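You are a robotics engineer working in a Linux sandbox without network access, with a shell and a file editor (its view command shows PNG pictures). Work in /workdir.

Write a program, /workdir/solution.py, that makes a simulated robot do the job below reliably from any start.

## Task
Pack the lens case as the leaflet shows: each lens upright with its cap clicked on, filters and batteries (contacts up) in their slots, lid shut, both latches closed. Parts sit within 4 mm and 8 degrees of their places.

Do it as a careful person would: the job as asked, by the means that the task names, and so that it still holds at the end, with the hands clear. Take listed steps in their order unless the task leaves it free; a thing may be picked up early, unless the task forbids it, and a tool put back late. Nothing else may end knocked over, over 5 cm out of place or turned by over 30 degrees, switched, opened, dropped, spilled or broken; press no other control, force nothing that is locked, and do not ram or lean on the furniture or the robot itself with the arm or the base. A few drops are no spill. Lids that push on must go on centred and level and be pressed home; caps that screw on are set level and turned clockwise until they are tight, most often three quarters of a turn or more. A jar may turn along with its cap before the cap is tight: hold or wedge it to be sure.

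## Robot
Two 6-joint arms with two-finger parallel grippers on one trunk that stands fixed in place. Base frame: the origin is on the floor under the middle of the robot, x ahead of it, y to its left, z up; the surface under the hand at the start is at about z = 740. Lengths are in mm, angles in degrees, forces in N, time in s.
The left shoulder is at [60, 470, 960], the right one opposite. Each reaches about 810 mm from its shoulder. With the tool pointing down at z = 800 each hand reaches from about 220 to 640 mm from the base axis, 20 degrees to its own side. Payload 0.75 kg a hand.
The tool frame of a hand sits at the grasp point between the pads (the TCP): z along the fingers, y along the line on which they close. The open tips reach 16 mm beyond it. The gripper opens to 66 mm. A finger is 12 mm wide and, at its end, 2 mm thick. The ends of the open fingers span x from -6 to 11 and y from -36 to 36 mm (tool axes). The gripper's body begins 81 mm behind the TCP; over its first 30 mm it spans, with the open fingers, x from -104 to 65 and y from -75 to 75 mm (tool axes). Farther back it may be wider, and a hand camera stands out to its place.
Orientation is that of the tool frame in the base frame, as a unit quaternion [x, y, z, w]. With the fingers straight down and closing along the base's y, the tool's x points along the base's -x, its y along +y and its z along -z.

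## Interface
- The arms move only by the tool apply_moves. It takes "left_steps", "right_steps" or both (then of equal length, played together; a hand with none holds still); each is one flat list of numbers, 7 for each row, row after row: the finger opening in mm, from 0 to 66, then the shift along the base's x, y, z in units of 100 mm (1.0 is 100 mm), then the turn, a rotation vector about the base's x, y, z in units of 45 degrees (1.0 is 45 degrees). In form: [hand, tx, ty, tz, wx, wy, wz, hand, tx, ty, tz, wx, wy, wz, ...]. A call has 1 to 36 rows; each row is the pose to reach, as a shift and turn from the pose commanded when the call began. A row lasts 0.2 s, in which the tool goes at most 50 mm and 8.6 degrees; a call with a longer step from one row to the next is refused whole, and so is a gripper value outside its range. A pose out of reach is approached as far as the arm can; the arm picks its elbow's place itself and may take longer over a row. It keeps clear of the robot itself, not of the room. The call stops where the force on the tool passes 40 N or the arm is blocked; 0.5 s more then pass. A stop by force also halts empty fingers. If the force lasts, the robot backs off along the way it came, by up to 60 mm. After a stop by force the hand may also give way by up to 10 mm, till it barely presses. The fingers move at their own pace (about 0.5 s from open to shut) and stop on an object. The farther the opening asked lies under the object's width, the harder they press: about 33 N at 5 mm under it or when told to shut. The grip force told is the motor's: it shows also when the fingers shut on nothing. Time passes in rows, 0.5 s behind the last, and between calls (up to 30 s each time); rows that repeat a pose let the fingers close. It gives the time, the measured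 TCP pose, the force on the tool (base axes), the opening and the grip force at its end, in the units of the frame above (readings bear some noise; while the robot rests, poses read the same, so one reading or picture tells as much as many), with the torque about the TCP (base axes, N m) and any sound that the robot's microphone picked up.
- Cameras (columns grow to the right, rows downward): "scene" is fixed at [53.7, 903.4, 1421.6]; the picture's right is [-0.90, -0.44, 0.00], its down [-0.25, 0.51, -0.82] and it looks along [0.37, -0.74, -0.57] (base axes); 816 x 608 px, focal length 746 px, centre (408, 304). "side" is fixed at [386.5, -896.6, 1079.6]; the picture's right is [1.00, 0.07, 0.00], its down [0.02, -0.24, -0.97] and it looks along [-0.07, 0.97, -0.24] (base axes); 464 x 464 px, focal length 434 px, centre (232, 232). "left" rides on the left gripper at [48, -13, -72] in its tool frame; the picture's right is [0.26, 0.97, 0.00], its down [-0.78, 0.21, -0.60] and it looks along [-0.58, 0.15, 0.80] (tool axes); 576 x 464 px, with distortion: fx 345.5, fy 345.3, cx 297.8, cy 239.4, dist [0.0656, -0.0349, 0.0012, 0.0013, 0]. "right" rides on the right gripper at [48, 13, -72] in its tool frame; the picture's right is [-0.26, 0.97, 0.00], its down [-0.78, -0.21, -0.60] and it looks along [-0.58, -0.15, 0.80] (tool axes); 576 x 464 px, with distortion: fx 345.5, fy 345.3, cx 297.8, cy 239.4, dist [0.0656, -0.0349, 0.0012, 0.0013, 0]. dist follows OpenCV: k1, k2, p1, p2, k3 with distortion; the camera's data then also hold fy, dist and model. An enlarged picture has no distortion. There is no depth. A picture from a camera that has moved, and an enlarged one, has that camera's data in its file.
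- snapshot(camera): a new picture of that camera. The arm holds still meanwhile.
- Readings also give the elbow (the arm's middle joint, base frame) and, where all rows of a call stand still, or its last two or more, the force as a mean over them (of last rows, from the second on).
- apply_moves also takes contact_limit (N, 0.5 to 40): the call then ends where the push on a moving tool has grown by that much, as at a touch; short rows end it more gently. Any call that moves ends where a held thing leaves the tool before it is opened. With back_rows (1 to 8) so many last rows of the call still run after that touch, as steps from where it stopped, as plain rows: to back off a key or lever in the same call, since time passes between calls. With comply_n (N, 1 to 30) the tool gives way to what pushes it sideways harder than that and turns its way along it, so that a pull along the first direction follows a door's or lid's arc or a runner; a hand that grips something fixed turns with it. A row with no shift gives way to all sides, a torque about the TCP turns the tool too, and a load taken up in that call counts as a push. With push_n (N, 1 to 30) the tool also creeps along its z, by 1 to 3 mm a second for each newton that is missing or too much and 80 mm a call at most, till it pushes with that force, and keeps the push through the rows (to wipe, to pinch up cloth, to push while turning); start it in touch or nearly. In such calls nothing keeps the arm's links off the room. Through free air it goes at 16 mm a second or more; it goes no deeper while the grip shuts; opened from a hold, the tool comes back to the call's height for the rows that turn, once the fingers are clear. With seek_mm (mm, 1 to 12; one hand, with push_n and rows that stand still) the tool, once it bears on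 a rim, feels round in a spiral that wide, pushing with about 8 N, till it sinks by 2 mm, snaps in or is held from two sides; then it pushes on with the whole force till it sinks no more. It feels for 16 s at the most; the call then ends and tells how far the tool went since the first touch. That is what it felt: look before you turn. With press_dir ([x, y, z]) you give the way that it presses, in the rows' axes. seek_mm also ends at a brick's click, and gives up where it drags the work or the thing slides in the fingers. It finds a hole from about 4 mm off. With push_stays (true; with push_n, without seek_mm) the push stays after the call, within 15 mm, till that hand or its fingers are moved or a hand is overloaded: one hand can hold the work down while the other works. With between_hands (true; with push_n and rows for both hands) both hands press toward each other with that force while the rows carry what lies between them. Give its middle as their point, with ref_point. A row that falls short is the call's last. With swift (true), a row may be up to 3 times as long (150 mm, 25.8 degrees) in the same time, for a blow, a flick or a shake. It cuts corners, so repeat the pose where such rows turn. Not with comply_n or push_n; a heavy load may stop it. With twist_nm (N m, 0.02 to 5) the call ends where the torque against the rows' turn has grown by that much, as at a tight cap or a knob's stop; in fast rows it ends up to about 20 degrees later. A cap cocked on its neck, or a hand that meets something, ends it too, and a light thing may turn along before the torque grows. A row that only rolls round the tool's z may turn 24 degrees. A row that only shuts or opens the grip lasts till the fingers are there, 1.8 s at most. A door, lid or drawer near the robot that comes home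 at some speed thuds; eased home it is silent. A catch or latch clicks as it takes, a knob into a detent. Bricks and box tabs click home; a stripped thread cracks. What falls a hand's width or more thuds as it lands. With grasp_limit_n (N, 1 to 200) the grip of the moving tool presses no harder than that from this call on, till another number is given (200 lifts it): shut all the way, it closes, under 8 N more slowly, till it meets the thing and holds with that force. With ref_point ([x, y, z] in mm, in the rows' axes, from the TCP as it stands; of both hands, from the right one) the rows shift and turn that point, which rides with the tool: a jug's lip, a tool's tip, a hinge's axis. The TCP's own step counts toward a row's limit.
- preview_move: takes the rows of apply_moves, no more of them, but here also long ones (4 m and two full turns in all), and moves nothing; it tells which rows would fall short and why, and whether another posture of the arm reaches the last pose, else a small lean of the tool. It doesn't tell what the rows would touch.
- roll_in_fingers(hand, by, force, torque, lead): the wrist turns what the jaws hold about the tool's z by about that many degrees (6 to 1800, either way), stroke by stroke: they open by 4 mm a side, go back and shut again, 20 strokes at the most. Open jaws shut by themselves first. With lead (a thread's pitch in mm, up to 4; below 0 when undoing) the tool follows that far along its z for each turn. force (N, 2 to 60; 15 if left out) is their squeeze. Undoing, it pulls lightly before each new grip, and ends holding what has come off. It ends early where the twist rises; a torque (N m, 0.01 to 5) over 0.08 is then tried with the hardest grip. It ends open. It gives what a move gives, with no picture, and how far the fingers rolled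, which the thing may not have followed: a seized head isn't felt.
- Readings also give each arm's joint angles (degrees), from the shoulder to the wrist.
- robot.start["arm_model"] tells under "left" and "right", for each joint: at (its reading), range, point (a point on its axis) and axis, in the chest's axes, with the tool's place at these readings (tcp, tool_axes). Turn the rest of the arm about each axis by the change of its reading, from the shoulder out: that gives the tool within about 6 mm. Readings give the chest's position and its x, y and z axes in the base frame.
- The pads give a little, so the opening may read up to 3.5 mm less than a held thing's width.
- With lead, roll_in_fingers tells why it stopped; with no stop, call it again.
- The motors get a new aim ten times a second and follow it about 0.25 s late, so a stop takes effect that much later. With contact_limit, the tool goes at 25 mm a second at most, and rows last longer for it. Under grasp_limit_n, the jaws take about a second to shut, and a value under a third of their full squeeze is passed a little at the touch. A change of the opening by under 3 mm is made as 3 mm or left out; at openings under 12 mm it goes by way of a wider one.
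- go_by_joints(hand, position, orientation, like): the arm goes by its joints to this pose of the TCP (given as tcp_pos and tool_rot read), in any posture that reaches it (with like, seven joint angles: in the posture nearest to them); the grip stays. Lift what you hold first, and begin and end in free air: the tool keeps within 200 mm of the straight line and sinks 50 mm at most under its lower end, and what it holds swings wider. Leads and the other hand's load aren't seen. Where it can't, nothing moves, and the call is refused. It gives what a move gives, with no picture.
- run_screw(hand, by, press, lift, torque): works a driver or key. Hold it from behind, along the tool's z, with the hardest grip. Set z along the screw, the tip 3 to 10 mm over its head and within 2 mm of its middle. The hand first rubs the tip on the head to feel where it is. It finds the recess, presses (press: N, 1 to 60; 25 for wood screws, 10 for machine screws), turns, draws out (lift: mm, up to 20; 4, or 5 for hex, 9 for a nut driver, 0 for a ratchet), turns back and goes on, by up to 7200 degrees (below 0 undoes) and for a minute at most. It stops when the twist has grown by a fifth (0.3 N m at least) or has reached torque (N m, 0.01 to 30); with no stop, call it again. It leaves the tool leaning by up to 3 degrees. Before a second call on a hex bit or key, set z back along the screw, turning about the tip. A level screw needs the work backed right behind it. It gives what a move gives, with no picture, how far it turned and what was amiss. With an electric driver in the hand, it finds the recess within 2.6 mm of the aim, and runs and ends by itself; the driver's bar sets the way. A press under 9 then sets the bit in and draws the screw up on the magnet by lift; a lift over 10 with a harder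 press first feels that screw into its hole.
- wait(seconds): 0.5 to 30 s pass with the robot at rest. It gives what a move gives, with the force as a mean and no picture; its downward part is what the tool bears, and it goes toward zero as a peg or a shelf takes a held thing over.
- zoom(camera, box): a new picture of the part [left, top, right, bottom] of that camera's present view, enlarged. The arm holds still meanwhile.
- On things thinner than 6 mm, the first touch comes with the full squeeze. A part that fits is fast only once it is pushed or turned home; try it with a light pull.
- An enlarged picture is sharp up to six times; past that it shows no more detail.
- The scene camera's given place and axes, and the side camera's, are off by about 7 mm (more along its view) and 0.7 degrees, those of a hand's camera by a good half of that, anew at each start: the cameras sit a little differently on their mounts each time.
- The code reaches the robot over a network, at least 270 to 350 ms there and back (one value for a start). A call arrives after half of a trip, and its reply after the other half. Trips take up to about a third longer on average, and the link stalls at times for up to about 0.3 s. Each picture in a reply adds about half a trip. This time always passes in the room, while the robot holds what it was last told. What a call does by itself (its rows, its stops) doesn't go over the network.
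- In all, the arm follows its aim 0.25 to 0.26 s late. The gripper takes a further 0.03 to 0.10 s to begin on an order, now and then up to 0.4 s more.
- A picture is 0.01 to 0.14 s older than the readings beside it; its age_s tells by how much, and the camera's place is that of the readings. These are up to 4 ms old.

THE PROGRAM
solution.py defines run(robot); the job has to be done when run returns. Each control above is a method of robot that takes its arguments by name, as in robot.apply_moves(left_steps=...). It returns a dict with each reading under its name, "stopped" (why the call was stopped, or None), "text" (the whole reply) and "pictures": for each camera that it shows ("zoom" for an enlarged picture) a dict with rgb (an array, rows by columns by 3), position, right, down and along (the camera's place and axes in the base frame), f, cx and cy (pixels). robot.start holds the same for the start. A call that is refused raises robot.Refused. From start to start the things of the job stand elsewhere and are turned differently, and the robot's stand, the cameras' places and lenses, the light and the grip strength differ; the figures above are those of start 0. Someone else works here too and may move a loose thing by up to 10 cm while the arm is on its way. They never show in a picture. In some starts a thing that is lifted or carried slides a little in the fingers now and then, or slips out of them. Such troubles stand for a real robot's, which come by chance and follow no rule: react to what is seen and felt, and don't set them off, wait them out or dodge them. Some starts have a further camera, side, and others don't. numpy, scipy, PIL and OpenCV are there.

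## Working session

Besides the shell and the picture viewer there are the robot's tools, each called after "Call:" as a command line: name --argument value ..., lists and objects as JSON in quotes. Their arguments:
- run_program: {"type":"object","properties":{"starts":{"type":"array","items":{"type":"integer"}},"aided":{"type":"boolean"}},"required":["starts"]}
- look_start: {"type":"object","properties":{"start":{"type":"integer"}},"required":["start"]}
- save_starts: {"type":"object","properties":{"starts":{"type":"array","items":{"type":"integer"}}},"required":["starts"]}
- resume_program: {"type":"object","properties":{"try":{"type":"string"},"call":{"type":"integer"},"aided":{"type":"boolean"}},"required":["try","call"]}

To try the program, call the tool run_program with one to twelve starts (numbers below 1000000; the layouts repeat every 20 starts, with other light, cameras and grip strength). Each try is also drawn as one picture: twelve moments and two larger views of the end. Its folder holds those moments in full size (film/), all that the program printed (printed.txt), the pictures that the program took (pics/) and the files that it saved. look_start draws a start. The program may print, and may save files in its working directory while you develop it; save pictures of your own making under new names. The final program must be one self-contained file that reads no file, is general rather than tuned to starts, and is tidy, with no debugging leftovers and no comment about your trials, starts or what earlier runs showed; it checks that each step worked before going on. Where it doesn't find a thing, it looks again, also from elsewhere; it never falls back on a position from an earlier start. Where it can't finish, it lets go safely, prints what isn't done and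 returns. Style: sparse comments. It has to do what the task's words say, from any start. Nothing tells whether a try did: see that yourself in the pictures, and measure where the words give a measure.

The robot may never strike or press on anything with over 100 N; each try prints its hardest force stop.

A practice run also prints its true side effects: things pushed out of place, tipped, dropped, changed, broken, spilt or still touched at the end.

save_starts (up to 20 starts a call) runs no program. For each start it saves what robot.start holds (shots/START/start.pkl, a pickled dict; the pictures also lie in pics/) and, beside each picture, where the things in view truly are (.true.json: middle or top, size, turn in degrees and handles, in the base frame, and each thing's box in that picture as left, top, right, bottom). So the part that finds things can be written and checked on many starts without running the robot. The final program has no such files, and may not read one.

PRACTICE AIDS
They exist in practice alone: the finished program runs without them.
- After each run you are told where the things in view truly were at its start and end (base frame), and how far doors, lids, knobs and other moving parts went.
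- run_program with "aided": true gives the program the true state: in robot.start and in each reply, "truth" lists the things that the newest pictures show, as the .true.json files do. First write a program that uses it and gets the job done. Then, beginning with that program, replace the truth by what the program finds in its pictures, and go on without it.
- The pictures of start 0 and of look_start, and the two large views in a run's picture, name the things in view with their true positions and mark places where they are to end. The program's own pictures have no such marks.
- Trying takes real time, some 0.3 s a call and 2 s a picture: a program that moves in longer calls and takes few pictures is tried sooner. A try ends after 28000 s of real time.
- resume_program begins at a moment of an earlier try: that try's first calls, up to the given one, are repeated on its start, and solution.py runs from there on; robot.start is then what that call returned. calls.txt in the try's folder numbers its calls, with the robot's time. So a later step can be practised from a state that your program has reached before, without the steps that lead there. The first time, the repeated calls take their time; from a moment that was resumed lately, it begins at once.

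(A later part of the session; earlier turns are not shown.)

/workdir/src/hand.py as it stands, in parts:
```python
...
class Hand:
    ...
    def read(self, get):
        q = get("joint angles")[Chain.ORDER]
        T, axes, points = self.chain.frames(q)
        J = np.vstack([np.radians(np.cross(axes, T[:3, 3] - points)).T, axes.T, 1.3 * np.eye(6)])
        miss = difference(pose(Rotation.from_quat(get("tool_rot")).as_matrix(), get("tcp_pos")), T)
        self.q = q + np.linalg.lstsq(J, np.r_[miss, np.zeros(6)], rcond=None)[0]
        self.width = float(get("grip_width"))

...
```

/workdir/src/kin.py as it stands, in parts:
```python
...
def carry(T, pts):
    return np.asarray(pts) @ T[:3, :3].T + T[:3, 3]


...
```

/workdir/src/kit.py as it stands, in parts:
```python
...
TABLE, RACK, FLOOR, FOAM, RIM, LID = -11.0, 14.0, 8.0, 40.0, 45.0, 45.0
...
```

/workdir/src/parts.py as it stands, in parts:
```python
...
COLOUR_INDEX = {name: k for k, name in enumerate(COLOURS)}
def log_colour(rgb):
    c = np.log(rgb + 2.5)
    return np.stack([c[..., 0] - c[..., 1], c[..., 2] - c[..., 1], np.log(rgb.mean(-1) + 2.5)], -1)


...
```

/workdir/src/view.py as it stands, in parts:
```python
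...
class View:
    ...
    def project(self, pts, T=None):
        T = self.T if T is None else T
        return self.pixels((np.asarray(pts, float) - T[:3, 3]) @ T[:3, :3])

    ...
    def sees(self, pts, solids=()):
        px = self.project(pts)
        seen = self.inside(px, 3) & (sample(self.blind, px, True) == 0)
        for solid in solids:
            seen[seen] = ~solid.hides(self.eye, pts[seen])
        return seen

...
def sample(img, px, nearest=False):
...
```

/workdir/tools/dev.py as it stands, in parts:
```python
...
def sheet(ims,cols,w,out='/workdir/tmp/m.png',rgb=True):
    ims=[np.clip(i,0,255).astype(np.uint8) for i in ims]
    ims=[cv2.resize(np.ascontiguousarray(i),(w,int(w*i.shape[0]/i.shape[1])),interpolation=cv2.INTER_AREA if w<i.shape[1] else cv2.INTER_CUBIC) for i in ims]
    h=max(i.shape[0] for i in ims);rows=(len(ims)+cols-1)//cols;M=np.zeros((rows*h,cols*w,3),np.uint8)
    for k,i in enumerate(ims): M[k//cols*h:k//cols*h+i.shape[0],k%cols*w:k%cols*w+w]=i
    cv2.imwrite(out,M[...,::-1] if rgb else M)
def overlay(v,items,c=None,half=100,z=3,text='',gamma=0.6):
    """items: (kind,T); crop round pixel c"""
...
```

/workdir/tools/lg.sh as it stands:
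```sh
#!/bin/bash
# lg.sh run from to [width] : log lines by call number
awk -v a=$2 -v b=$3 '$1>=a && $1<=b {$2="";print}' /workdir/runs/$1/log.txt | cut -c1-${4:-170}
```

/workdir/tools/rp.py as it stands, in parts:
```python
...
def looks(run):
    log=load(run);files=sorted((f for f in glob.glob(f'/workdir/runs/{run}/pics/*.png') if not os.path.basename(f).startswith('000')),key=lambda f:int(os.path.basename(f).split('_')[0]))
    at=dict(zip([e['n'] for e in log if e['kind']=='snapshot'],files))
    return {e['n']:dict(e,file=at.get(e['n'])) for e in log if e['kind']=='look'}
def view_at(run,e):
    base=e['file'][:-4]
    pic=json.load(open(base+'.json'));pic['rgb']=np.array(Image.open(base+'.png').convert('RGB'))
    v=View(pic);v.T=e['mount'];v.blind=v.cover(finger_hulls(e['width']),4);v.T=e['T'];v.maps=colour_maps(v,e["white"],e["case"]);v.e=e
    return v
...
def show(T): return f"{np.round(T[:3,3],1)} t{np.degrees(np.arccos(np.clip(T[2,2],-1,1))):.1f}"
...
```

```bash
cd /workdir; cat > tmp/d1.py <<'E'
exec(open('/workdir/tools/rp.py').read())
ims=[]
for run,n in (('026_start0',460),('026_start2',442),('026_start5',396),('026_start15',478),('026_start13',518),('026_start18',490)):
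    L=looks(run);e=L[n];v=view_at(run,e)
    top = carry(e['case'], [(x, y, RIM + LID) for x in range(-70, 71, 10) for y in range(-120, 121, 10)]);top=top[v.sees(top)]
    c=log_colour(sample(v.img,v.project(top)))
    print(run,len(top),e['white'].round(2),np.percentile(c-e['white'],[10,50,90],axis=0).round(2).tolist(),np.mean(sample(v.maps[COLOUR_INDEX["yellow"]], v.project(top) / 2 + 0.75) > 0))
    ims.append(np.array(Image.open(e['file']).convert('RGB'))[::2,::2])
Image.fromarray(np.vstack([np.hstack(ims[:3]),np.hstack(ims[3:])])).save('/workdir/tmp/m.png')
E
python3 tmp/d1.py; cat src/kit.py
```

```text
026_start0 307 [-0.12 -0.04  5.2 ] [[0.19, -1.42, -0.07], [0.24, -1.12, 0.01], [0.31, -0.5, 0.07]] 0.13680781758957655
026_start2 323 [-0.13 -0.04  4.78] [[0.36, -1.46, -0.04], [0.42, -1.18, 0.12], [0.43, -0.66, 0.22]] 0.8978328173374613
026_start5 312 [-0.11 -0.04  4.91] [[0.34, -1.55, -0.02], [0.4, -1.23, 0.08], [0.42, -0.54, 0.2]] 0.9038461538461539
026_start15 321 [-0.13 -0.03  4.76] [[0.35, -1.54, -0.03], [0.42, -1.19, 0.16], [0.43, -0.5, 0.31]] 0.9065420560747663
026_start13 309 [-0.15 -0.02  4.85] [[0.36, -1.47, 0.01], [0.42, -1.15, 0.11], [0.43, -0.58, 0.2]] 0.8932038834951457
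026_start18 327 [-0.1   0.    4.88] [[0.33, -1.4, 0.01], [0.37, -1.07, 0.14], [0.39, -0.72, 0.22]] 0.8960244648318043
import cv2
import numpy as np
from collections import namedtuple
from scipy.linalg import block_diag
from gripper import *

# The world frame is the mat's: its origin lies under the middle of the case as first seen, x points to the hinge.
TABLE, RACK, FLOOR, FOAM, RIM, LID = -11.0, 14.0, 8.0, 40.0, 45.0, 45.0
CASE = np.array([90.0, 145.0])
MAT = np.array([[-123.3, -397.9], [163.3, 397.9]])
HINGE = np.array([92.0, 0.0, RIM])
LID_OPEN, LATCH_OPEN = 100.0, 75.0
LATCHES = {"left": 85.0, "right": -85.0}
LENS_HOLES = {"green": (103.0, 23.0), "blue": (41.0, 25.5), "yellow": (-27.0, 28.0), "red": (-101.0, 30.5)}
FILTER_SLOTS = {"amber": 112.0, "blue": 70.0, "grey": 28.0}
BATTERY_SLOTS = (-40.0, -100.0)
RACK_SLOTS = (-215.0, -265.0, -315.0)
LENS_ROW, TAG_ROW, SLOT_ROW, RACK_ROW = 28.0, 71.0, -50.0, -75.0
TINT = {"green": (-0.3, 1, -0.3), "blue": (-0.3, 0.2, 1), "yellow": (1, 0.6, -0.3), "red": (1, -0.2, -0.2), "amber": (1, 0.3, -0.4),
        "grey": (1, 1, 1)}
MAT_SOLID = block((*MAT[0], TABLE), (*MAT[1], 0))
RACK_SOLID = block((-107, -337, 0), (-43, -193, RACK))
FOAM_SOLID = block((*-CASE, 0), (*CASE, FOAM))
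LID_SOLID = block((-182, -145, 0), (-2, 145, LID))
LATCH_SOLID = block((-2, -15, 0), (2, 15, 45))


def lid_pose(angle):
    return pose(ry(angle), HINGE)


def latch_pose(side, angle):
    return pose(ry(-angle), (-98, LATCHES[side], 23))


def kit_outlines():
    holes, marks, mat = [], [], []
    for colour, (y, r) in LENS_HOLES.items():
        holes.append(circle((LENS_ROW, y, FOAM), r, 44, colour=-GREY))
        marks.append(rectangle((TAG_ROW, y, FOAM + 0.1), 5.05 * X, 12.05 * Y, 2.5, colour=TINT[colour]))
    for colour, y in FILTER_SLOTS.items():
        holes.append(rectangle((SLOT_ROW, y, FOAM), 25.9 * X, 4.5 * Y, 4, colour=-GREY))
        marks.append(rectangle((SLOT_ROW, y - 14, FOAM + 0.1), 13.05 * X, 5.05 * Y, 2.5, colour=TINT[colour]))
    for y in BATTERY_SLOTS:
        holes.append(rectangle((SLOT_ROW, y, FOAM), 20 * X, 11.5 * Y, 4, colour=-GREY))
    rim = rectangle((0, 0, 44.4), 86.3 * X, 141.3 * Y, 5, 14, colour=np.negative(TINT["yellow"]), weight=0.4)
    for x in np.linspace(-108.1, 148.1, 14):
        mat.append(segment((x, -377.9, 0), (x, 377.9, 0), X, 9, colour=GREY, ridge=True, weight=0.6))
    for y in np.linspace(-377.9, 377.9, 39):
        mat.append(segment((-108.1, y, 0), (148.1, y, 0), Y, 9, colour=GREY, ridge=True, weight=0.6))
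    middle, half = MAT.mean(0), (MAT[1] - MAT[0]) / 2
    mat.append(rectangle((*middle, 0), half[0] * X, half[1] * Y, 6, 3, colour=(-1, 0.6, 1), weight=0.5))
    return join(holes), join(marks + [rim]), join(mat)


HOLES, MARKS, MAT_LINES = kit_outlines()


def case_outline(eye):
    """The edges in the open case that can show from a place in its frame."""
    ray = eye - HOLES.P
    return join([HOLES[np.sum(ray * HOLES.out, 1) < -0.08 * ray[:, 2]], MARKS])


# info is on the camera's pose, score the weight of all matched edges, share the matched part of the case's.
Fix = namedtuple("Fix", "camera case info score share")


def track(view, cov, case, case_spread, solids, case_open):
    """The poses of the camera and the case, from their edges near view.T."""
    priors = [view.T, case]
    prior_info = block_diag(np.linalg.inv(cov), np.diag((case_spread * np.array([1, 1, 0.01, 0.01, 0.01, 0.3])) ** -2))
    draws = np.random.default_rng(0).multivariate_normal(np.zeros(6), cov, 60)
    probe = view.on_plane(view.c + np.array([[0, 0], [-150, -120], [150, -120]]), 0)
    spread = np.sqrt(np.mean([(view.project(probe, nudged(view.T, d)) - view.project(probe)) ** 2 for d in draws[:20]]))
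    reach = min(12, 4 + 2.5 * spread + 3 * case_spread)
    clouds = [s.points(60) for s in solids]
    hidden = [view.cover(clouds + [block((*-CASE, 0), (*CASE, RIM)).moved(case).points(60)], 4), view.cover(clouds, 3)]
    outlines = [MAT_LINES[view.inside(view.project(MAT_LINES.P), -5 * spread)]]
    if case_open:
        outlines.append(case_outline(carry(inv(case), view.eye)))
    count = int(np.clip((spread / 2) ** 2, 1, 60))
    starts = [[nudged(priors[0], draw * (k > 0)), case] for k, draw in enumerate(draws[:count])]
    for poses in starts[:4] if case_open and spread + case_spread > 3.5 else []:
        for far in (40, 16):
            view.T = poses[0]
            links = [(Matches(view, MARKS, far, poses[1], hidden[1]), 0, 1)]
            poses = fit(links, poses, priors, prior_info, np.geomspace(far, far / 4, 5))[0]
        starts.append(poses)
    best = None
    for poses in starts:
        for every, far, scales in ((2, reach, np.geomspace(reach, 3, 6)), (1, 4, [3, 2, 1.5, 1.5])):
            view.T = poses[0]
            links = [(Matches(view, o[::every], far, B, mask), 0, body)
                     for o, B, mask, body in zip(outlines, (np.eye(4), poses[1]), hidden, (None, 1))]
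            poses, info, scores = fit(links, poses, priors, prior_info, scales)
        off = np.concatenate([difference(*pair) for pair in zip(poses, priors)])
        merit = sum(scores) - off @ prior_info @ off / 2
        if best is None or merit > best[0]:
            share = (scores[1] + 15) / (links[1][0].weight.sum() + 15) if case_open else 1.0
            best = (merit, poses, info, sum(scores), share)
    _, poses, info, score, share = best
    camera_info = info[:6, :6] - info[:6, 6:] @ np.linalg.solve((info + prior_info)[6:, 6:], info[6:, :6])
    return Fix(*poses, camera_info, score, share)


def find_case(view, height):
    """The case's pose in the frame of view.T from its row of four colour tags, or None; height is the mat's."""
    hue, sat, value = cv2.split(cv2.cvtColor(cv2.GaussianBlur(view.img, (0, 0), 0.7) / 255, cv2.COLOR_RGB2HSV))
    masks = {"green": (hue > 80) & (hue < 165) & (sat > 0.27), "blue": (hue > 200) & (hue < 250) & (sat > 0.27),
             "yellow": (hue > 26) & (hue < 60) & (sat > 0.55), "red": ((hue < 13) | (hue > 340)) & (sat > 0.55)}
    spots = {}
    for colour, mask in masks.items():
        _, _, stats, middles = cv2.connectedComponentsWithStats(np.uint8(mask & (value > 0.1)))
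        P = view.on_plane(middles, height + FOAM)
        area = stats[:, 4] * (np.linalg.norm(P - view.eye, axis=1) / view.f[0]) ** 2
        spots[colour] = P[(area > 100) & (area < 600)] @ np.array([1, 1j, 0])
    tags = {colour: TAG_ROW + 1j * y for colour, (y, _) in LENS_HOLES.items()}
    best = (2.0, None)
    for a, b in (("green", "red"), ("green", "yellow"), ("blue", "red")):
        for pa in spots[a]:
            for pb in spots[b]:
                k = (pb - pa) / (tags[b] - tags[a])
                origin = pa - k * tags[a]
                misses = [np.abs(spots[c] - origin - k * tags[c]).min(initial=99) for c in tags]
                score = sum(max(0, 1 - miss / 8) for miss in misses)
                if 0.8 < abs(k) < 1.25 and score > best[0]:
                    best = (score, (k, origin))
    if best[1] is None:
        return None
    k, origin = best[1]
    on_foam = view.eye + (np.array([origin.real, origin.imag, height + FOAM]) - view.eye) / abs(k)
    return pose(rz(np.degrees(np.angle(k))), on_foam - FOAM * UP)
```

View /workdir/tmp/m.png

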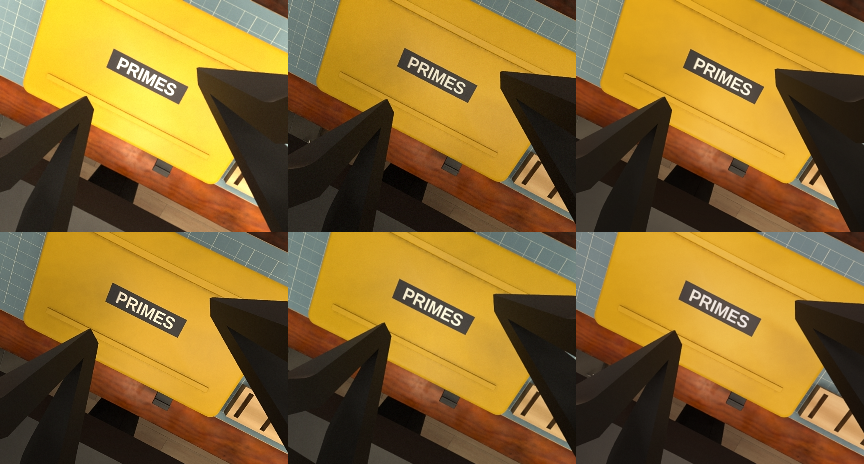

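```bash
cd /workdir; bash tools/lg.sh 026_start7 498 520 200; echo; bash tools/lg.sh 026_start4 190 212 220; echo;  bash tools/lg.sh 026_start14 432 522 200
```

```text
498  look l 187 d0.3/0.1 case[-2.3, 1.3, 0.5] yl0.83/0.0/0.2 gc0.85/0.3/1.0 bc0.70/0.4/0.8 yc0.75/0.5/0.9 af0.81/0.5/0.5 bf0.70/0.4/0.4
499  travel l [-43.5, -52.1, 178.6] h0 t25 s0 miss [2.5, 0.3, -7.1] cpu 0.0
500  look l 102 d0.3/0.2 case[-2.5, 1.4, 0.6] bc0.66/0.4/0.6 yc0.83/0.3/0.9 rc0.81/0.5/1.0 bf0.81/0.0/0.2
500  inspect [] [(np.float64(0.86), np.float64(1.1)), (np.float64(0.68), np.float64(1.3)), (np.float64(0.78), np.float64(1.8)), (np.float64(0.83), np.float64(2.0)), (np.float64(0.89), np.float64(0.4))
500  LID
501  travel l [-80.0, 420.0, 260.0] h0 t10 s180 miss [1.7, -0.3, 0.6] cpu 0.0
502  fingers 66 -> 64.1 at [-81.0, -423.8, 261.1]
502  SETBACK ('out of reach', ['repeat', 'shut_lid', 'travel', 'joints'])
504  fingers 66 -> 64.1 at [-81.0, -423.8, 261.1]
505  look r 162 d0.2/0.1 case[-2.5, 1.4, 0.6]
506  travel r [-3.4, -49.5, 215.6] h80 t35 s0 miss [2.5, -2.2, -0.1] cpu 0.0
507  look r 59 d0.4/0.1 case[-2.5, 1.4, 0.6]
507  shut? False [('lens case ', 100.0), ('right case', 75.0)]
507  LID
508  fingers 66 -> 64.1 at [-1.0, -50.0, 215.6]
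508  SETBACK ('out of reach', ['repeat', 'shut_lid', 'travel', 'joints'])
510  fingers 66 -> 64.1 at [-1.0, -49.7, 215.9]
511  look r 194 d0.4/0.1 case[-2.3, 1.3, 0.5] bc0.78/0.4/1.0 yc0.88/0.3/1.0 rc0.84/0.5/1.0
512  travel r [-3.2, -49.5, 215.6] h80 t35 s0 miss [2.3, -0.6, 0.4] cpu 0.0
513  look r 56 d0.1/0.1 case[-2.3, 1.3, 0.5]
513  shut? False [('lens case ', 100.0), ('right case', 75.0)]
513  LID
514  fingers 66 -> 64.1 at [-0.9, -49.9, 216.1]
514  SETBACK ('out of reach', ['repeat', 'shut_lid', 'travel', 'joints'])
516  fingers 66 -> 64.1 at [-0.9, -49.7, 216.0]
517  look r 190 d0.4/0.0 case[-2.3, 1.3, 0.5] bc0.79/0.3/1.0 yc0.90/0.3/1.0 rc0.84/0.5/1.0
518  travel r [-3.2, -49.5, 215.6] h80 t35 s0 miss [2.2, -0.1, -0.1] cpu 0.0
519  look r 54 d0.4/0.0 case[-2.3, 1.3, 0.5]
519  shut? False [('lens case ', 100.0), ('right case', 75.0)]
519  Traceback (most recent call last):
520  travel r [-80.0, -420.0, 260.0] h0 t10 s180 miss [0.5, -0.7, -0.7] cpu 0.0
520  END cpu 79

190  click True green cap [28.9, 102.3, 62.1] t0.5 true [28.0, 102.0, 61.0] t0
190  DONE green cap [28.9, 102.3, 62.1] t0.5 true [28.0, 102.0, 61.0] t0
190  PACK blue cap [126.4, -385.4, 6.1] t0.5 true [126.0, -386.0, 5.0] t0
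190  pick blue cap [126.4, -385.4, 6.1] t0.5 true [126.0, -386.0, 5.0] t0
190  plan 14 options 1 places cpu 0.3
191  fingers 63 -> 62.8 at [29.0, 99.9, 120.5]
192  travel r [133.2, -383.3, 97.9] h-163 t16 s0 miss [-0.5, 0.3, -0.8] cpu 0.1
193  look r 45 d0.5/0.0 case[0.4, 0.2, 0.1] bc0.86/0.8/1.0
194  hop miss [1.2, -0.5, 1.2] bias [-0.2, 0.1, 0.0, -0.1, -0.2, -0.1]
195  look r 19 d0.0/0.0 case[0.4, 0.2, 0.1] bc0.95/0.8/1.0
196  hop miss [0.1, 0.0, 0.6] bias [-0.2, 0.2, -0.0, -0.1, -0.1, -0.1]
197  look r 20 d0.0/0.0 case[0.4, 0.2, 0.1] bc0.94/0.8/1.0
199  fingers 0 -> 47.2 at [134.2, -383.6, 21.5]
201  look r 22 d0.0/0.0 case[0.4, 0.2, 0.1] bc0.91/0.8/0.9 w47.2 n1 blue cap [126.5, -385.7, 53.5] t0.6 true [127.0, -386.0, 53.0] t0
201  put at [27.9, 41.9, 68.3] [-0.0, 0.0, 1.0] depth 0.0
201  SETBACK ('no clear way', ['pack', 'put', 'travel', 'route'])
204  look r 33 d0.1/0.0 case[0.4, 0.2, 0.1] bc0.94/0.8/0.9 w47.2 n1 blue cap [128.2, -385.5, 87.4] t0.6 true [128.0, -386.0, 87.0] t0
204  put at [27.9, 41.9, 68.3] [-0.0, 0.0, 1.0] depth 0.0
204  SETBACK ('no clear way', ['pack', 'put', 'travel', 'route'])
207  look r 49 d0.2/0.0 case[0.4, 0.2, 0.1] bc0.94/0.8/0.9 w47.2 n2 blue cap [129.4, -385.4, 120.8] t0.6 true [130.0, -386.0, 120.0] t0
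207  put at [27.9, 41.9, 68.3] [-0.0, 0.0, 1.0] depth 0.0
207  SETBACK ('no clear way', ['pack', 'put', 'travel', 'route'])
209  look r 48 d0.2/0.0 case[0.4, 0.2, 0.1] bc0.94/0.7/0.9 w47.2 n2 blue cap [129.8, -385.3, 121.6] t0.5 true [130.0, -386.0, 121.0] t0
209  put at [27.9, 41.9, 68.3] [-0.0, 0.0, 1.0] depth 0.0
209  SETBACK ('no clear way', ['pack', 'put', 'travel', 'route'])
211  look r 48 d0.1/0.0 case[0.4, 0.2, 0.1] bc0.93/0.8/0.9 w47.2 n2 blue cap [130.1, -385.3, 122.6] t0.4 true [130.0, -386.0, 122.0] t0
211  put at [27.9, 41.9, 68.3] [-0.0, 0.0, 1.0] depth 0.0
211  SETBACK ('no clear way', ['pack', 'put', 'travel', 'route'])

432  look l 121 d0.1/0.0 case[-0.6, -0.7, -0.0] af0.92/-0.1/0.5 bf0.84/0.2/0.5
432  confirm e0.92 off [0.6, -0.6, 2.0] battery [-51.2, -39.6, 35.8] t0.1 true [-51.0, -40.0, 36.0] t0
432  DONE battery [-51.2, -39.6, 35.8] t0.1 true [-51.0, -40.0, 36.0] t0
432  PACK battery [-114.0, 266.1, 27.9] t179.9 true [-114.0, 266.0, 28.0] t0
432  pick battery [-114.0, 266.1, 27.9] t179.9 true [-114.0, 266.0, 28.0] t0
432  plan 4 options 197 places cpu 3.8
433  fingers 35 -> 35.1 at [-52.8, -34.1, 97.9]
435  travel l [-106.0, 268.7, 97.7] h-162 t60 s180 miss [0.3, -0.3, 0.5] cpu 0.1
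436  look l 2 d0.0/0.0 case[-0.6, -0.7, -0.0]
437  hop miss [0.3, -0.3, -0.1] bias [-0.1, 0.1, -0.0, -0.0, 0.0, -0.2]
438  look l 8 d0.0/0.0 case[-0.6, -0.7, -0.0] b0.84/0.1/0.6 b0.84/0.2/0.6
440  fingers 0 -> 20.4 at [-104.5, 269.4, 37.0]
442  look l 5 d0.0/0.0 case[-0.6, -0.7, -0.0] b0.85/0.3/0.7 b0.85/0.4/0.7 w20.4 n2 battery [-115.6, 265.7, 76.6] t179.6 true [-115.0, 266.0, 77.0] t0
442  put at [1.7, 357.1, 19.0] [0.3, 1.0, 0.0] depth 0.0
443  travel l [-1.4, 348.3, 44.9] h71 t30 s0 miss [0.1, 1.2, -0.1] cpu 0.2
444  look l 64 d0.3/0.1 case[-0.6, -0.7, -0.0] b0.88/0.6/0.7 b0.88/0.6/0.7 w20.4 n2 battery [2.2, 358.6, 34.3] t89.6 true [2.0, 358.0, 35.0] t90
445  hop miss [-0.1, 0.4, -0.5] bias [-0.1, 0.1, -0.0, 0.2, 0.0, -0.1]
446  look l 61 d0.2/0.1 case[-0.6, -0.7, -0.0] b0.81/0.5/0.7 b0.81/0.5/0.7 b0.82/0.6/0.7 b0.80/0.5/0.7 b0.81/0.6/0.7 b0.71/0.5/0.7 b0.72/0.6/0.7 b0.72/0.5/0.7 w20.4 n22 battery [1.2, 357.5, 23.4] t90.
448  press [-0.0, -0.0, -2.5] off [-0.5, 0.4, -0.8] force [1.2, 1.4, 7.7]
449  fingers 35 -> 35.1 at [-5.5, 347.8, 26.2]
451  look l 116 d0.3/0.1 case[-0.6, -0.7, -0.0]
451  confirm e0.93 off [0.2, -0.4, 2.1] battery [1.6, 357.4, 18.6] t90.0 true [1.0, 357.0, 19.0] t90
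451  pick battery [1.6, 357.4, 18.6] t90.0 true [1.0, 357.0, 19.0] t90
451  plan 19 options 1 places cpu 0.1
452  fingers 35 -> 35.1 at [-4.9, 346.4, 67.7]
454  travel l [9.5, 382.6, 95.7] h-107 t37 s0 miss [0.2, -1.3, -0.2] cpu 0.0
455  look l 131 d0.4/0.2 case[-0.6, -0.7, -0.0] b0.88/0.6/1.0 b0.88/0.6/1.0
456  hop miss [-0.2, -0.5, 0.1] bias [-0.1, 0.0, -0.1, -0.2, -0.0, 0.1]
457  look l 94 d0.3/0.1 case[-0.6, -0.7, -0.0] b0.91/0.6/1.0 b0.91/0.6/1.0
459  fingers 0 -> 20.4 at [10.9, 383.1, 25.3]
461  look l 97 d0.2/0.1 case[-0.6, -0.7, -0.0] b0.94/0.5/0.7 b0.94/0.5/0.7 w20.4 n2 battery [3.2, 358.0, 68.0] t89.7 true [3.0, 358.0, 69.0] t90
461  put at [-50.7, -100.6, 36.0] [-0.0, -0.0, 1.0] depth 32.0
463  travel l [-57.9, -100.6, 110.4] h-1 t53 s180 miss [1.2, -0.5, 4.6] cpu 0.2
464  look l 52 d0.4/0.1 case[-0.6, -0.6, -0.1] b0.79/0.1/0.7 b0.79/0.2/0.7 b0.81/0.1/0.7 b0.80/0.1/0.7 b0.83/0.1/0.7 b0.88/0.1/0.7 b0.71/0.2/0.6 b0.72/-0.0/0.6 w20.4 n30 battery [-48.6, -100.3, 87.8] 
465  hop miss [-0.6, 1.1, -0.6] bias [-0.1, 0.1, -0.1, 0.5, -0.1, 0.1]
466  look l 64 d0.1/0.0 case[-0.6, -0.6, -0.1] b0.86/0.0/0.7 b0.86/0.0/0.7 bl0.79/0.1/0.3 yl0.85/0.1/0.4 bc0.58/0.5/0.8 yc0.60/0.0/0.6 w20.4 n10 battery [-50.9, -99.2, 72.6] t0.6 true [-52.0, -100.0, 
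467  hop miss [-0.4, 0.5, -0.8] bias [-0.2, 0.0, -0.1, 0.5, -0.2, 0.1]
468  look l 66 d0.1/0.0 case[-0.6, -0.6, -0.1] b0.86/0.0/0.7 b0.86/0.1/0.7 bl0.82/0.1/0.3 yl0.86/-0.0/0.4 bc0.61/0.5/0.8 yc0.54/0.0/0.5 w20.4 n10 battery [-51.1, -99.8, 72.0] t0.3 true [-52.0, -100.0,
469  hop miss [-0.3, 1.0, -0.3] bias [-0.2, 0.0, -0.1, 0.5, -0.2, 0.2]
470  look l 65 d0.2/0.1 case[-0.7, -0.6, -0.1] b0.83/0.0/0.7 b0.83/0.1/0.7 b0.84/0.0/0.7 b0.74/0.0/0.7 b0.84/0.0/0.6 b0.82/0.1/0.7 b0.80/0.0/0.6 b0.77/0.0/0.6 w20.4 n30 battery [-51.1, -99.5, 72.9] t0
471  hop miss [0.3, -1.3, 3.1] bias [-0.2, 0.1, -0.0, 0.5, -0.2, 0.2]
472  look l 66 d0.4/0.1 case[-0.7, -0.6, -0.1] b0.89/0.1/0.7 b0.89/0.2/0.7 bl0.77/0.1/0.2 yl0.86/0.1/0.3 bc0.69/0.5/0.7 yc0.59/0.0/0.6 w20.4 n10 battery [-50.7, -101.6, 75.8] t0.4 true [-51.0, -102.0,
473  hop miss [0.5, -0.9, 0.5] bias [-0.2, 0.1, -0.1, 0.7, -0.1, 0.1]
474  look l 67 d0.3/0.1 case[-0.7, -0.6, -0.1] b0.90/0.0/0.7 b0.90/0.1/0.7 bl0.82/0.1/0.2 yl0.87/0.0/0.3 bc0.64/0.5/0.7 yc0.57/0.0/0.6 w20.4 n10 battery [-50.2, -101.9, 73.6] t0.4 true [-51.0, -102.0,
475  hop miss [1.1, 0.2, 2.7] bias [-0.1, 0.2, -0.1, 0.8, -0.1, 0.0]
476  look l 65 d0.1/0.0 case[-0.7, -0.6, -0.1] b0.84/0.1/0.7 b0.84/0.1/0.7 b0.84/0.1/0.7 b0.74/0.1/0.7 b0.85/0.1/0.6 b0.84/0.1/0.7 b0.81/0.0/0.6 b0.79/0.1/0.6 w20.4 n30 battery [-49.7, -100.4, 75.6] t
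477  SEEK [-56.4, -102.8, 94.9]
478  !! the left tool went since the first touch: [1.1, -1.3, -0.2]
479  sought [-54.7, -104.2, 95.1]
479  SETBACK ('it does not go in', ['pack', 'put', 'lower'])
482  look l 38 d0.1/0.0 case[-0.7, -0.7, -0.1] b0.85/0.1/0.7 b0.85/0.2/0.7 yl0.81/0.1/0.3 bc0.84/0.5/0.6 yc0.77/0.4/1.0 rc0.74/0.0/0.3 w20.4 n10 battery [-42.7, -101.7, 102.4] t3.6 true [-45.0, -102.0
482  put at [-50.7, -100.6, 36.0] [-0.0, -0.0, 1.0] depth 32.0
484  travel l [-59.9, -101.2, 109.6] h-1 t55 s180 miss [-0.8, -0.7, -0.1] cpu 0.0
485  look l 57 d0.1/0.0 case[-0.7, -0.6, -0.1] b0.81/0.1/0.7 b0.81/0.2/0.7 b0.83/0.1/0.7 b0.70/0.1/0.7 b0.84/0.1/0.7 b0.80/0.1/0.7 b0.82/0.1/0.7 b0.86/0.1/0.7 w20.4 n30 battery [-51.7, -101.3, 82.9] t
486  hop miss [0.3, 0.7, -0.8] bias [-0.1, 0.2, -0.1, 0.5, -0.1, 0.2]
487  look l 58 d0.2/0.1 case[-0.8, -0.7, -0.1] b0.80/-0.0/0.7 b0.80/-0.0/0.7 b0.82/-0.1/0.7 b0.82/-0.0/0.7 b0.82/-0.0/0.7 b0.67/-0.0/0.7 b0.83/-0.1/0.7 b0.84/-0.1/0.7 w20.4 n30 battery [-50.6, -99.6, 
488  hop miss [-0.1, -0.4, 0.2] bias [-0.1, 0.1, -0.1, 0.6, -0.1, 0.2]
489  look l 60 d0.1/0.0 case[-0.8, -0.7, -0.1] b0.83/-0.0/0.7 b0.83/-0.0/0.7 b0.85/-0.0/0.7 b0.82/-0.0/0.7 b0.85/-0.0/0.7 b0.68/-0.0/0.7 b0.82/-0.0/0.7 b0.88/-0.1/0.7 w20.4 n30 battery [-51.0, -101.1,
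490  SEEK [-58.8, -102.3, 95.1]
491  !! the left tool went since the first touch: [-1.0, 4.8, -31.0] | stopped in row 3 (left hand): it sank and bears again, or is held from two sides; the commanded pose is now
492  sought [-59.4, -97.7, 64.5]
494  press [-0.0, -0.0, -2.5] off [0.2, 0.1, 1.4] force [1.5, -1.3, 2.6]
495  fingers 35 -> 35.1 at [-60.6, -96.8, 61.6]
497  look l 26 d0.0/0.0 case[-0.8, -0.7, -0.1] bl0.80/0.1/0.2 yl0.84/0.1/0.3 rl0.82/0.2/0.4 bc0.62/0.5/0.8 yc0.56/0.0/0.7 rc0.53/0.4/1.0 b0.81/0.3/0.5 b0.54/0.3/0.3
497  confirm e0.40 off [0.4, 0.3, 0.6] battery [-50.6, -100.4, 36.3] t179.8 true [-49.0, -101.0, 36.0] t180
497  pick battery [-50.6, -100.4, 36.3] t179.8 true [-49.0, -101.0, 36.0] t180
497  SETBACK ('no hand can bring it to its seat', ['pack', 'pick', 'choose_grip'])
500  fingers 66 -> 65.9 at [-59.2, -107.9, 160.8]
501  look l 1 d0.0/0.0 case[-0.8, -0.7, -0.1] yl0.84/0.0/0.3 bc0.85/0.5/0.5 yc0.87/0.3/1.0 rc0.80/0.1/1.0
501  search battery None true [-49.0, -101.0, 36.0] t180 [ -50.58992667 -100.36511305 36.33954055]
503  travel l [-80.0, 420.0, 260.0] h0 t10 s180 miss [1.2, -2.4, 1.2] cpu 0.0
504  travel r [-83.4, -96.4, 197.0] h-140 t5 s0 miss [2.1, 0.1, 2.3] cpu 0.0
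505  look r 248 d0.3/0.0 case[-0.1, -0.4, -0.1] rc0.81/0.4/0.8 b0.91/0.2/0.6 b0.72/0.1/0.4
505  identify battery [-49.4, -100.3, 36.0] t180.0 true [-49.0, -101.0, 36.0] t180
506  travel r [-42.7, -84.5, 160.5] h100 t5 s0 miss [0.7, 1.7, 6.4] cpu 0.0
507  look r 237 d0.4/0.1 case[-0.1, -0.5, 0.0] rl0.82/0.0/0.2 yc0.77/0.0/0.4 rc0.62/0.0/0.5 b0.88/0.1/1.0 b0.84/-0.1/1.0
507  pick battery [-49.4, -100.2, 36.1] t179.9 true [-49.0, -101.0, 36.0] t180
507  SETBACK ('no hand can bring it to its seat', ['pack', 'pick', 'choose_grip'])
509  fingers 66 -> 64.0 at [-41.8, -83.2, 166.0]
510  look r 240 d0.1/0.0 case[-0.2, -0.5, 0.1] yc0.75/0.0/0.4 rc0.61/0.0/0.5 b0.87/-0.0/1.0 b0.84/-0.0/1.0
510  search battery None true [-49.0, -101.0, 36.0] t180 [ -49.41749894 -100.23369623 36.1253627 ]
511  travel r [-22.0, -108.5, 199.5] h80 t15 s0 miss [0.3, 0.4, 0.1] cpu 0.0
512  look r 208 d0.1/0.0 case[-0.2, -0.5, 0.1] yc0.53/0.0/0.2 rc0.86/0.4/0.9 b0.92/0.1/0.6 b0.86/-0.0/0.5
512  identify battery [-49.7, -100.7, 36.0] t180.0 true [-49.0, -101.0, 36.0] t180
513  travel r [-66.4, -96.9, 160.5] h-160 t5 s0 miss [2.5, -1.0, 3.0] cpu 0.0
514  look r 172 d0.3/0.2 case[-0.1, -0.5, 0.1] yl0.80/0.0/0.2 rl0.74/0.0/0.2 yc0.82/0.2/1.0 rc0.79/0.1/1.0 b0.83/0.1/0.3 b0.67/0.1/0.3
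514  pick battery [-49.4, -100.4, 36.2] t180.0 true [-49.0, -101.0, 36.0] t180
514  SETBACK ('no hand can bring it to its seat', ['pack', 'pick', 'choose_grip'])
516  fingers 66 -> 64.0 at [-64.5, -97.2, 163.7]
517  look r 172 d0.3/0.1 case[-0.2, -0.4, 0.1] yl0.81/0.0/0.3 rl0.75/0.0/0.2 yc0.84/0.2/1.0 rc0.80/0.2/1.0 b0.83/0.1/0.3 b0.64/0.1/0.3
518  travel r [-9.8, 28.1, 176.8] h80 t25 s0 miss [2.5, 0.0, 4.3] cpu 0.0
519  look r 187 d0.1/0.0 case[-0.0, -0.3, 0.0] gc0.80/0.3/0.9 bc0.78/0.2/0.9 yc0.78/0.4/0.8 rc0.81/0.6/0.9 af0.83/0.4/0.5
520  travel r [-5.3, -67.9, 179.9] h80 t15 s0 miss [1.1, -0.1, -0.4] cpu 0.0
521  look r 249 d0.5/0.1 case[-0.2, -0.3, 0.1] yc0.86/0.3/0.9 rc0.82/0.5/0.7 gf0.75/0.2/0.5 b0.79/0.0/0.8 b0.68/-0.1/0.6
521  inspect ['blue filter', 'battery'] [(np.float64(0.68), np.float64(0.6)), (np.float64(0.82), np.float64(0.9)), (np.float64(0.8), np.float64(0.9)), (np.float64(0.83), np.float64(1.7)), (np.float64(
521  PACK blue filter None true [-50.0, 69.0, 33.0] t0
521  search battery None true [-49.0, -101.0, 36.0] t180 [ -49.42975891 -100.43105084 36.17286104]
522  travel r [-32.9, -109.8, 199.5] h80 t15 s0 miss [-0.1, 0.5, 1.1] cpu 0.0
```

```bash
cd /workdir; grep -n 'identify battery' runs/026_start14/log.txt | head -4; cat > tmp/d2.py <<'E'
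exec(open('/workdir/tools/rp.py').read())
for run in sorted(os.path.basename(d) for d in glob.glob('/workdir/runs/026_*')):
    L=looks(run)
    for k in (11,12):
        last=None
        for n,e in L.items():
            T=e['parts'][k]
            if T is None: continue
            if last is not None and T[:3,2]@last[:3,2]<-0.5 and np.linalg.norm(T[:3,3]-last[:3,3])<15: print(run,k,n,show(last),'->',show(T),e['carried'])
            last=T
E
python3 tmp/d2.py; cat tmp/b2.py
```

```text
37:  38     86   identify battery [-61.0, 237.2, 28.0] t0.2 true [-61.0, 237.0, 28.0] t0
38:  38     86   identify battery [-113.9, 265.8, 28.0] t0.5 true [-114.0, 266.0, 28.0] t0
527: 505   1150   identify battery [-49.4, -100.3, 36.0] t180.0 true [-49.0, -101.0, 36.0] t180
537: 512   1163   identify battery [-49.7, -100.7, 36.0] t180.0 true [-49.0, -101.0, 36.0] t180
026_start0 11 96 [-13.  326.   27.3] t0.4 -> [-13.1 326.   27.3] t179.7 None
026_start0 11 102 [-13.1 325.9  27.3] t179.7 -> [-13.2 325.9  27.4] t0.3 1
026_start12 11 50 [-54.1 266.3  27.9] t179.7 -> [-54.1 266.2  27.9] t0.3 0
026_start14 12 415 [-114.1  266.1   28. ] t0.1 -> [-114.   266.1   28. ] t179.9 None
026_start18 11 138 [  8.2 274.1  27.8] t0.1 -> [  8.2 274.   27.8] t179.8 None
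026_start18 11 144 [  8.2 274.   27.8] t179.8 -> [  8.3 274.3  27.9] t0.3 None
026_start19 12 186 [ 35.8 262.   27.7] t0.1 -> [ 35.4 262.3  27.7] t179.9 4
026_start19 12 396 [ 36.3 262.2  27.6] t179.7 -> [ 36.  262.   27.6] t0.0 None
026_start2 12 99 [-75.6 297.3  26.9] t0.2 -> [-75.  297.5  26.9] t179.7 2
026_start2 12 123 [-75.  297.5  26.9] t179.7 -> [-76.  296.3  27. ] t0.2 None
026_start4 11 96 [101.2 277.1  27.8] t0.3 -> [101.4 277.   27.7] t179.8 None
026_start4 11 380 [101.4 277.   27.7] t179.8 -> [101.9 277.1  27.7] t0.2 None
026_start5 11 385 [-49.7 -39.   35.7] t0.1 -> [-48.4 -38.8  35.7] t179.9 None
exec(open('/workdir/tools/rp.py').read())
run=sys.argv[1];L=looks(run);ims=[]
for n in map(int,sys.argv[3:]):
    e=L[n];v=view_at(run,e);k=int(sys.argv[2]);T=e['parts'][k]
    tr=[t for t in truth_at(run,n) if t['kind'] is KINDS[k]];tr=min(tr,key=lambda t:np.linalg.norm(t['p']-T[:3,3]))
    tool=e['T']@inv(e['mount']);H=inv(tool)@T
    print(n,show(T),'true',tr['p'],tr['tilt'],'held',H[:3,3],np.degrees(rotvec(H[:3,:3])).round(0))
    ims.append(overlay(v,[(KINDS[k],T)],v.project(T[:3,3]),130,2,text=str(n),gamma=0.7))
sheet(ims,3,520)
```

```bash
cd /workdir; cat > tmp/d3.py <<'E'
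exec(open('/workdir/tools/rp.py').read())
ims=[]
for run,k,ns in (('026_start14',12,(415,438,442,444,451,455,461,464)),('026_start0',11,(96,102)),('026_start5',11,(385,)),('026_start19',12,(186,))):
    L=looks(run)
    for n in ns:
        e=L[n];v=view_at(run,e);T=e['parts'][k]
        ims.append(overlay(v,[],v.project(T[:3,3]),110,2,text=f'{run[-2:]} {n}',gamma=0.7))
sheet(ims,4,300)
E
python3 tmp/d3.py
```

```text
Traceback (most recent call last):
  File "/workdir/tmp/d3.py", line 7, in <module>
    ims.append(overlay(v,[],v.project(T[:3,3]),110,2,text=f'{run[-2:]} {n}',gamma=0.7))
                                      ~^^^^^^
TypeError: 'NoneType' object is not subscriptable
```

View /workdir/tmp/m.png

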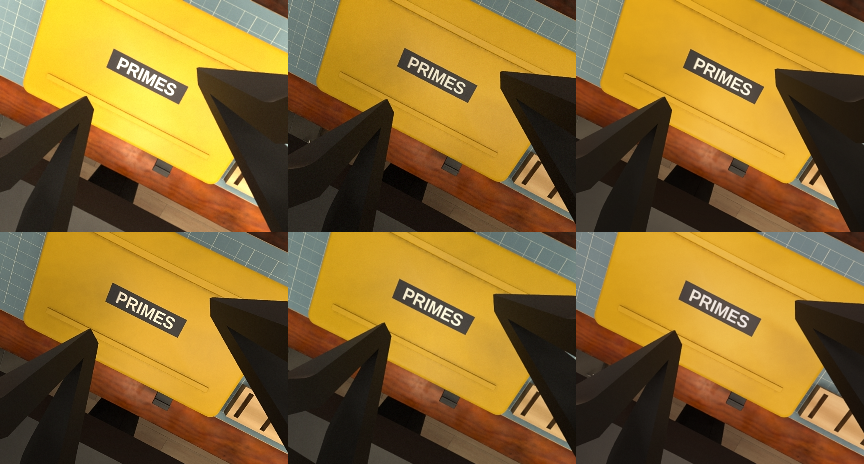

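```bash
cd /workdir; sed -i 's/T=e\[.parts.\]\[k\]$/T=e["parts"][k] if e["parts"][k] is not None else T/' tmp/d3.py; python3 tmp/d3.py
```

```text
(no output)
```

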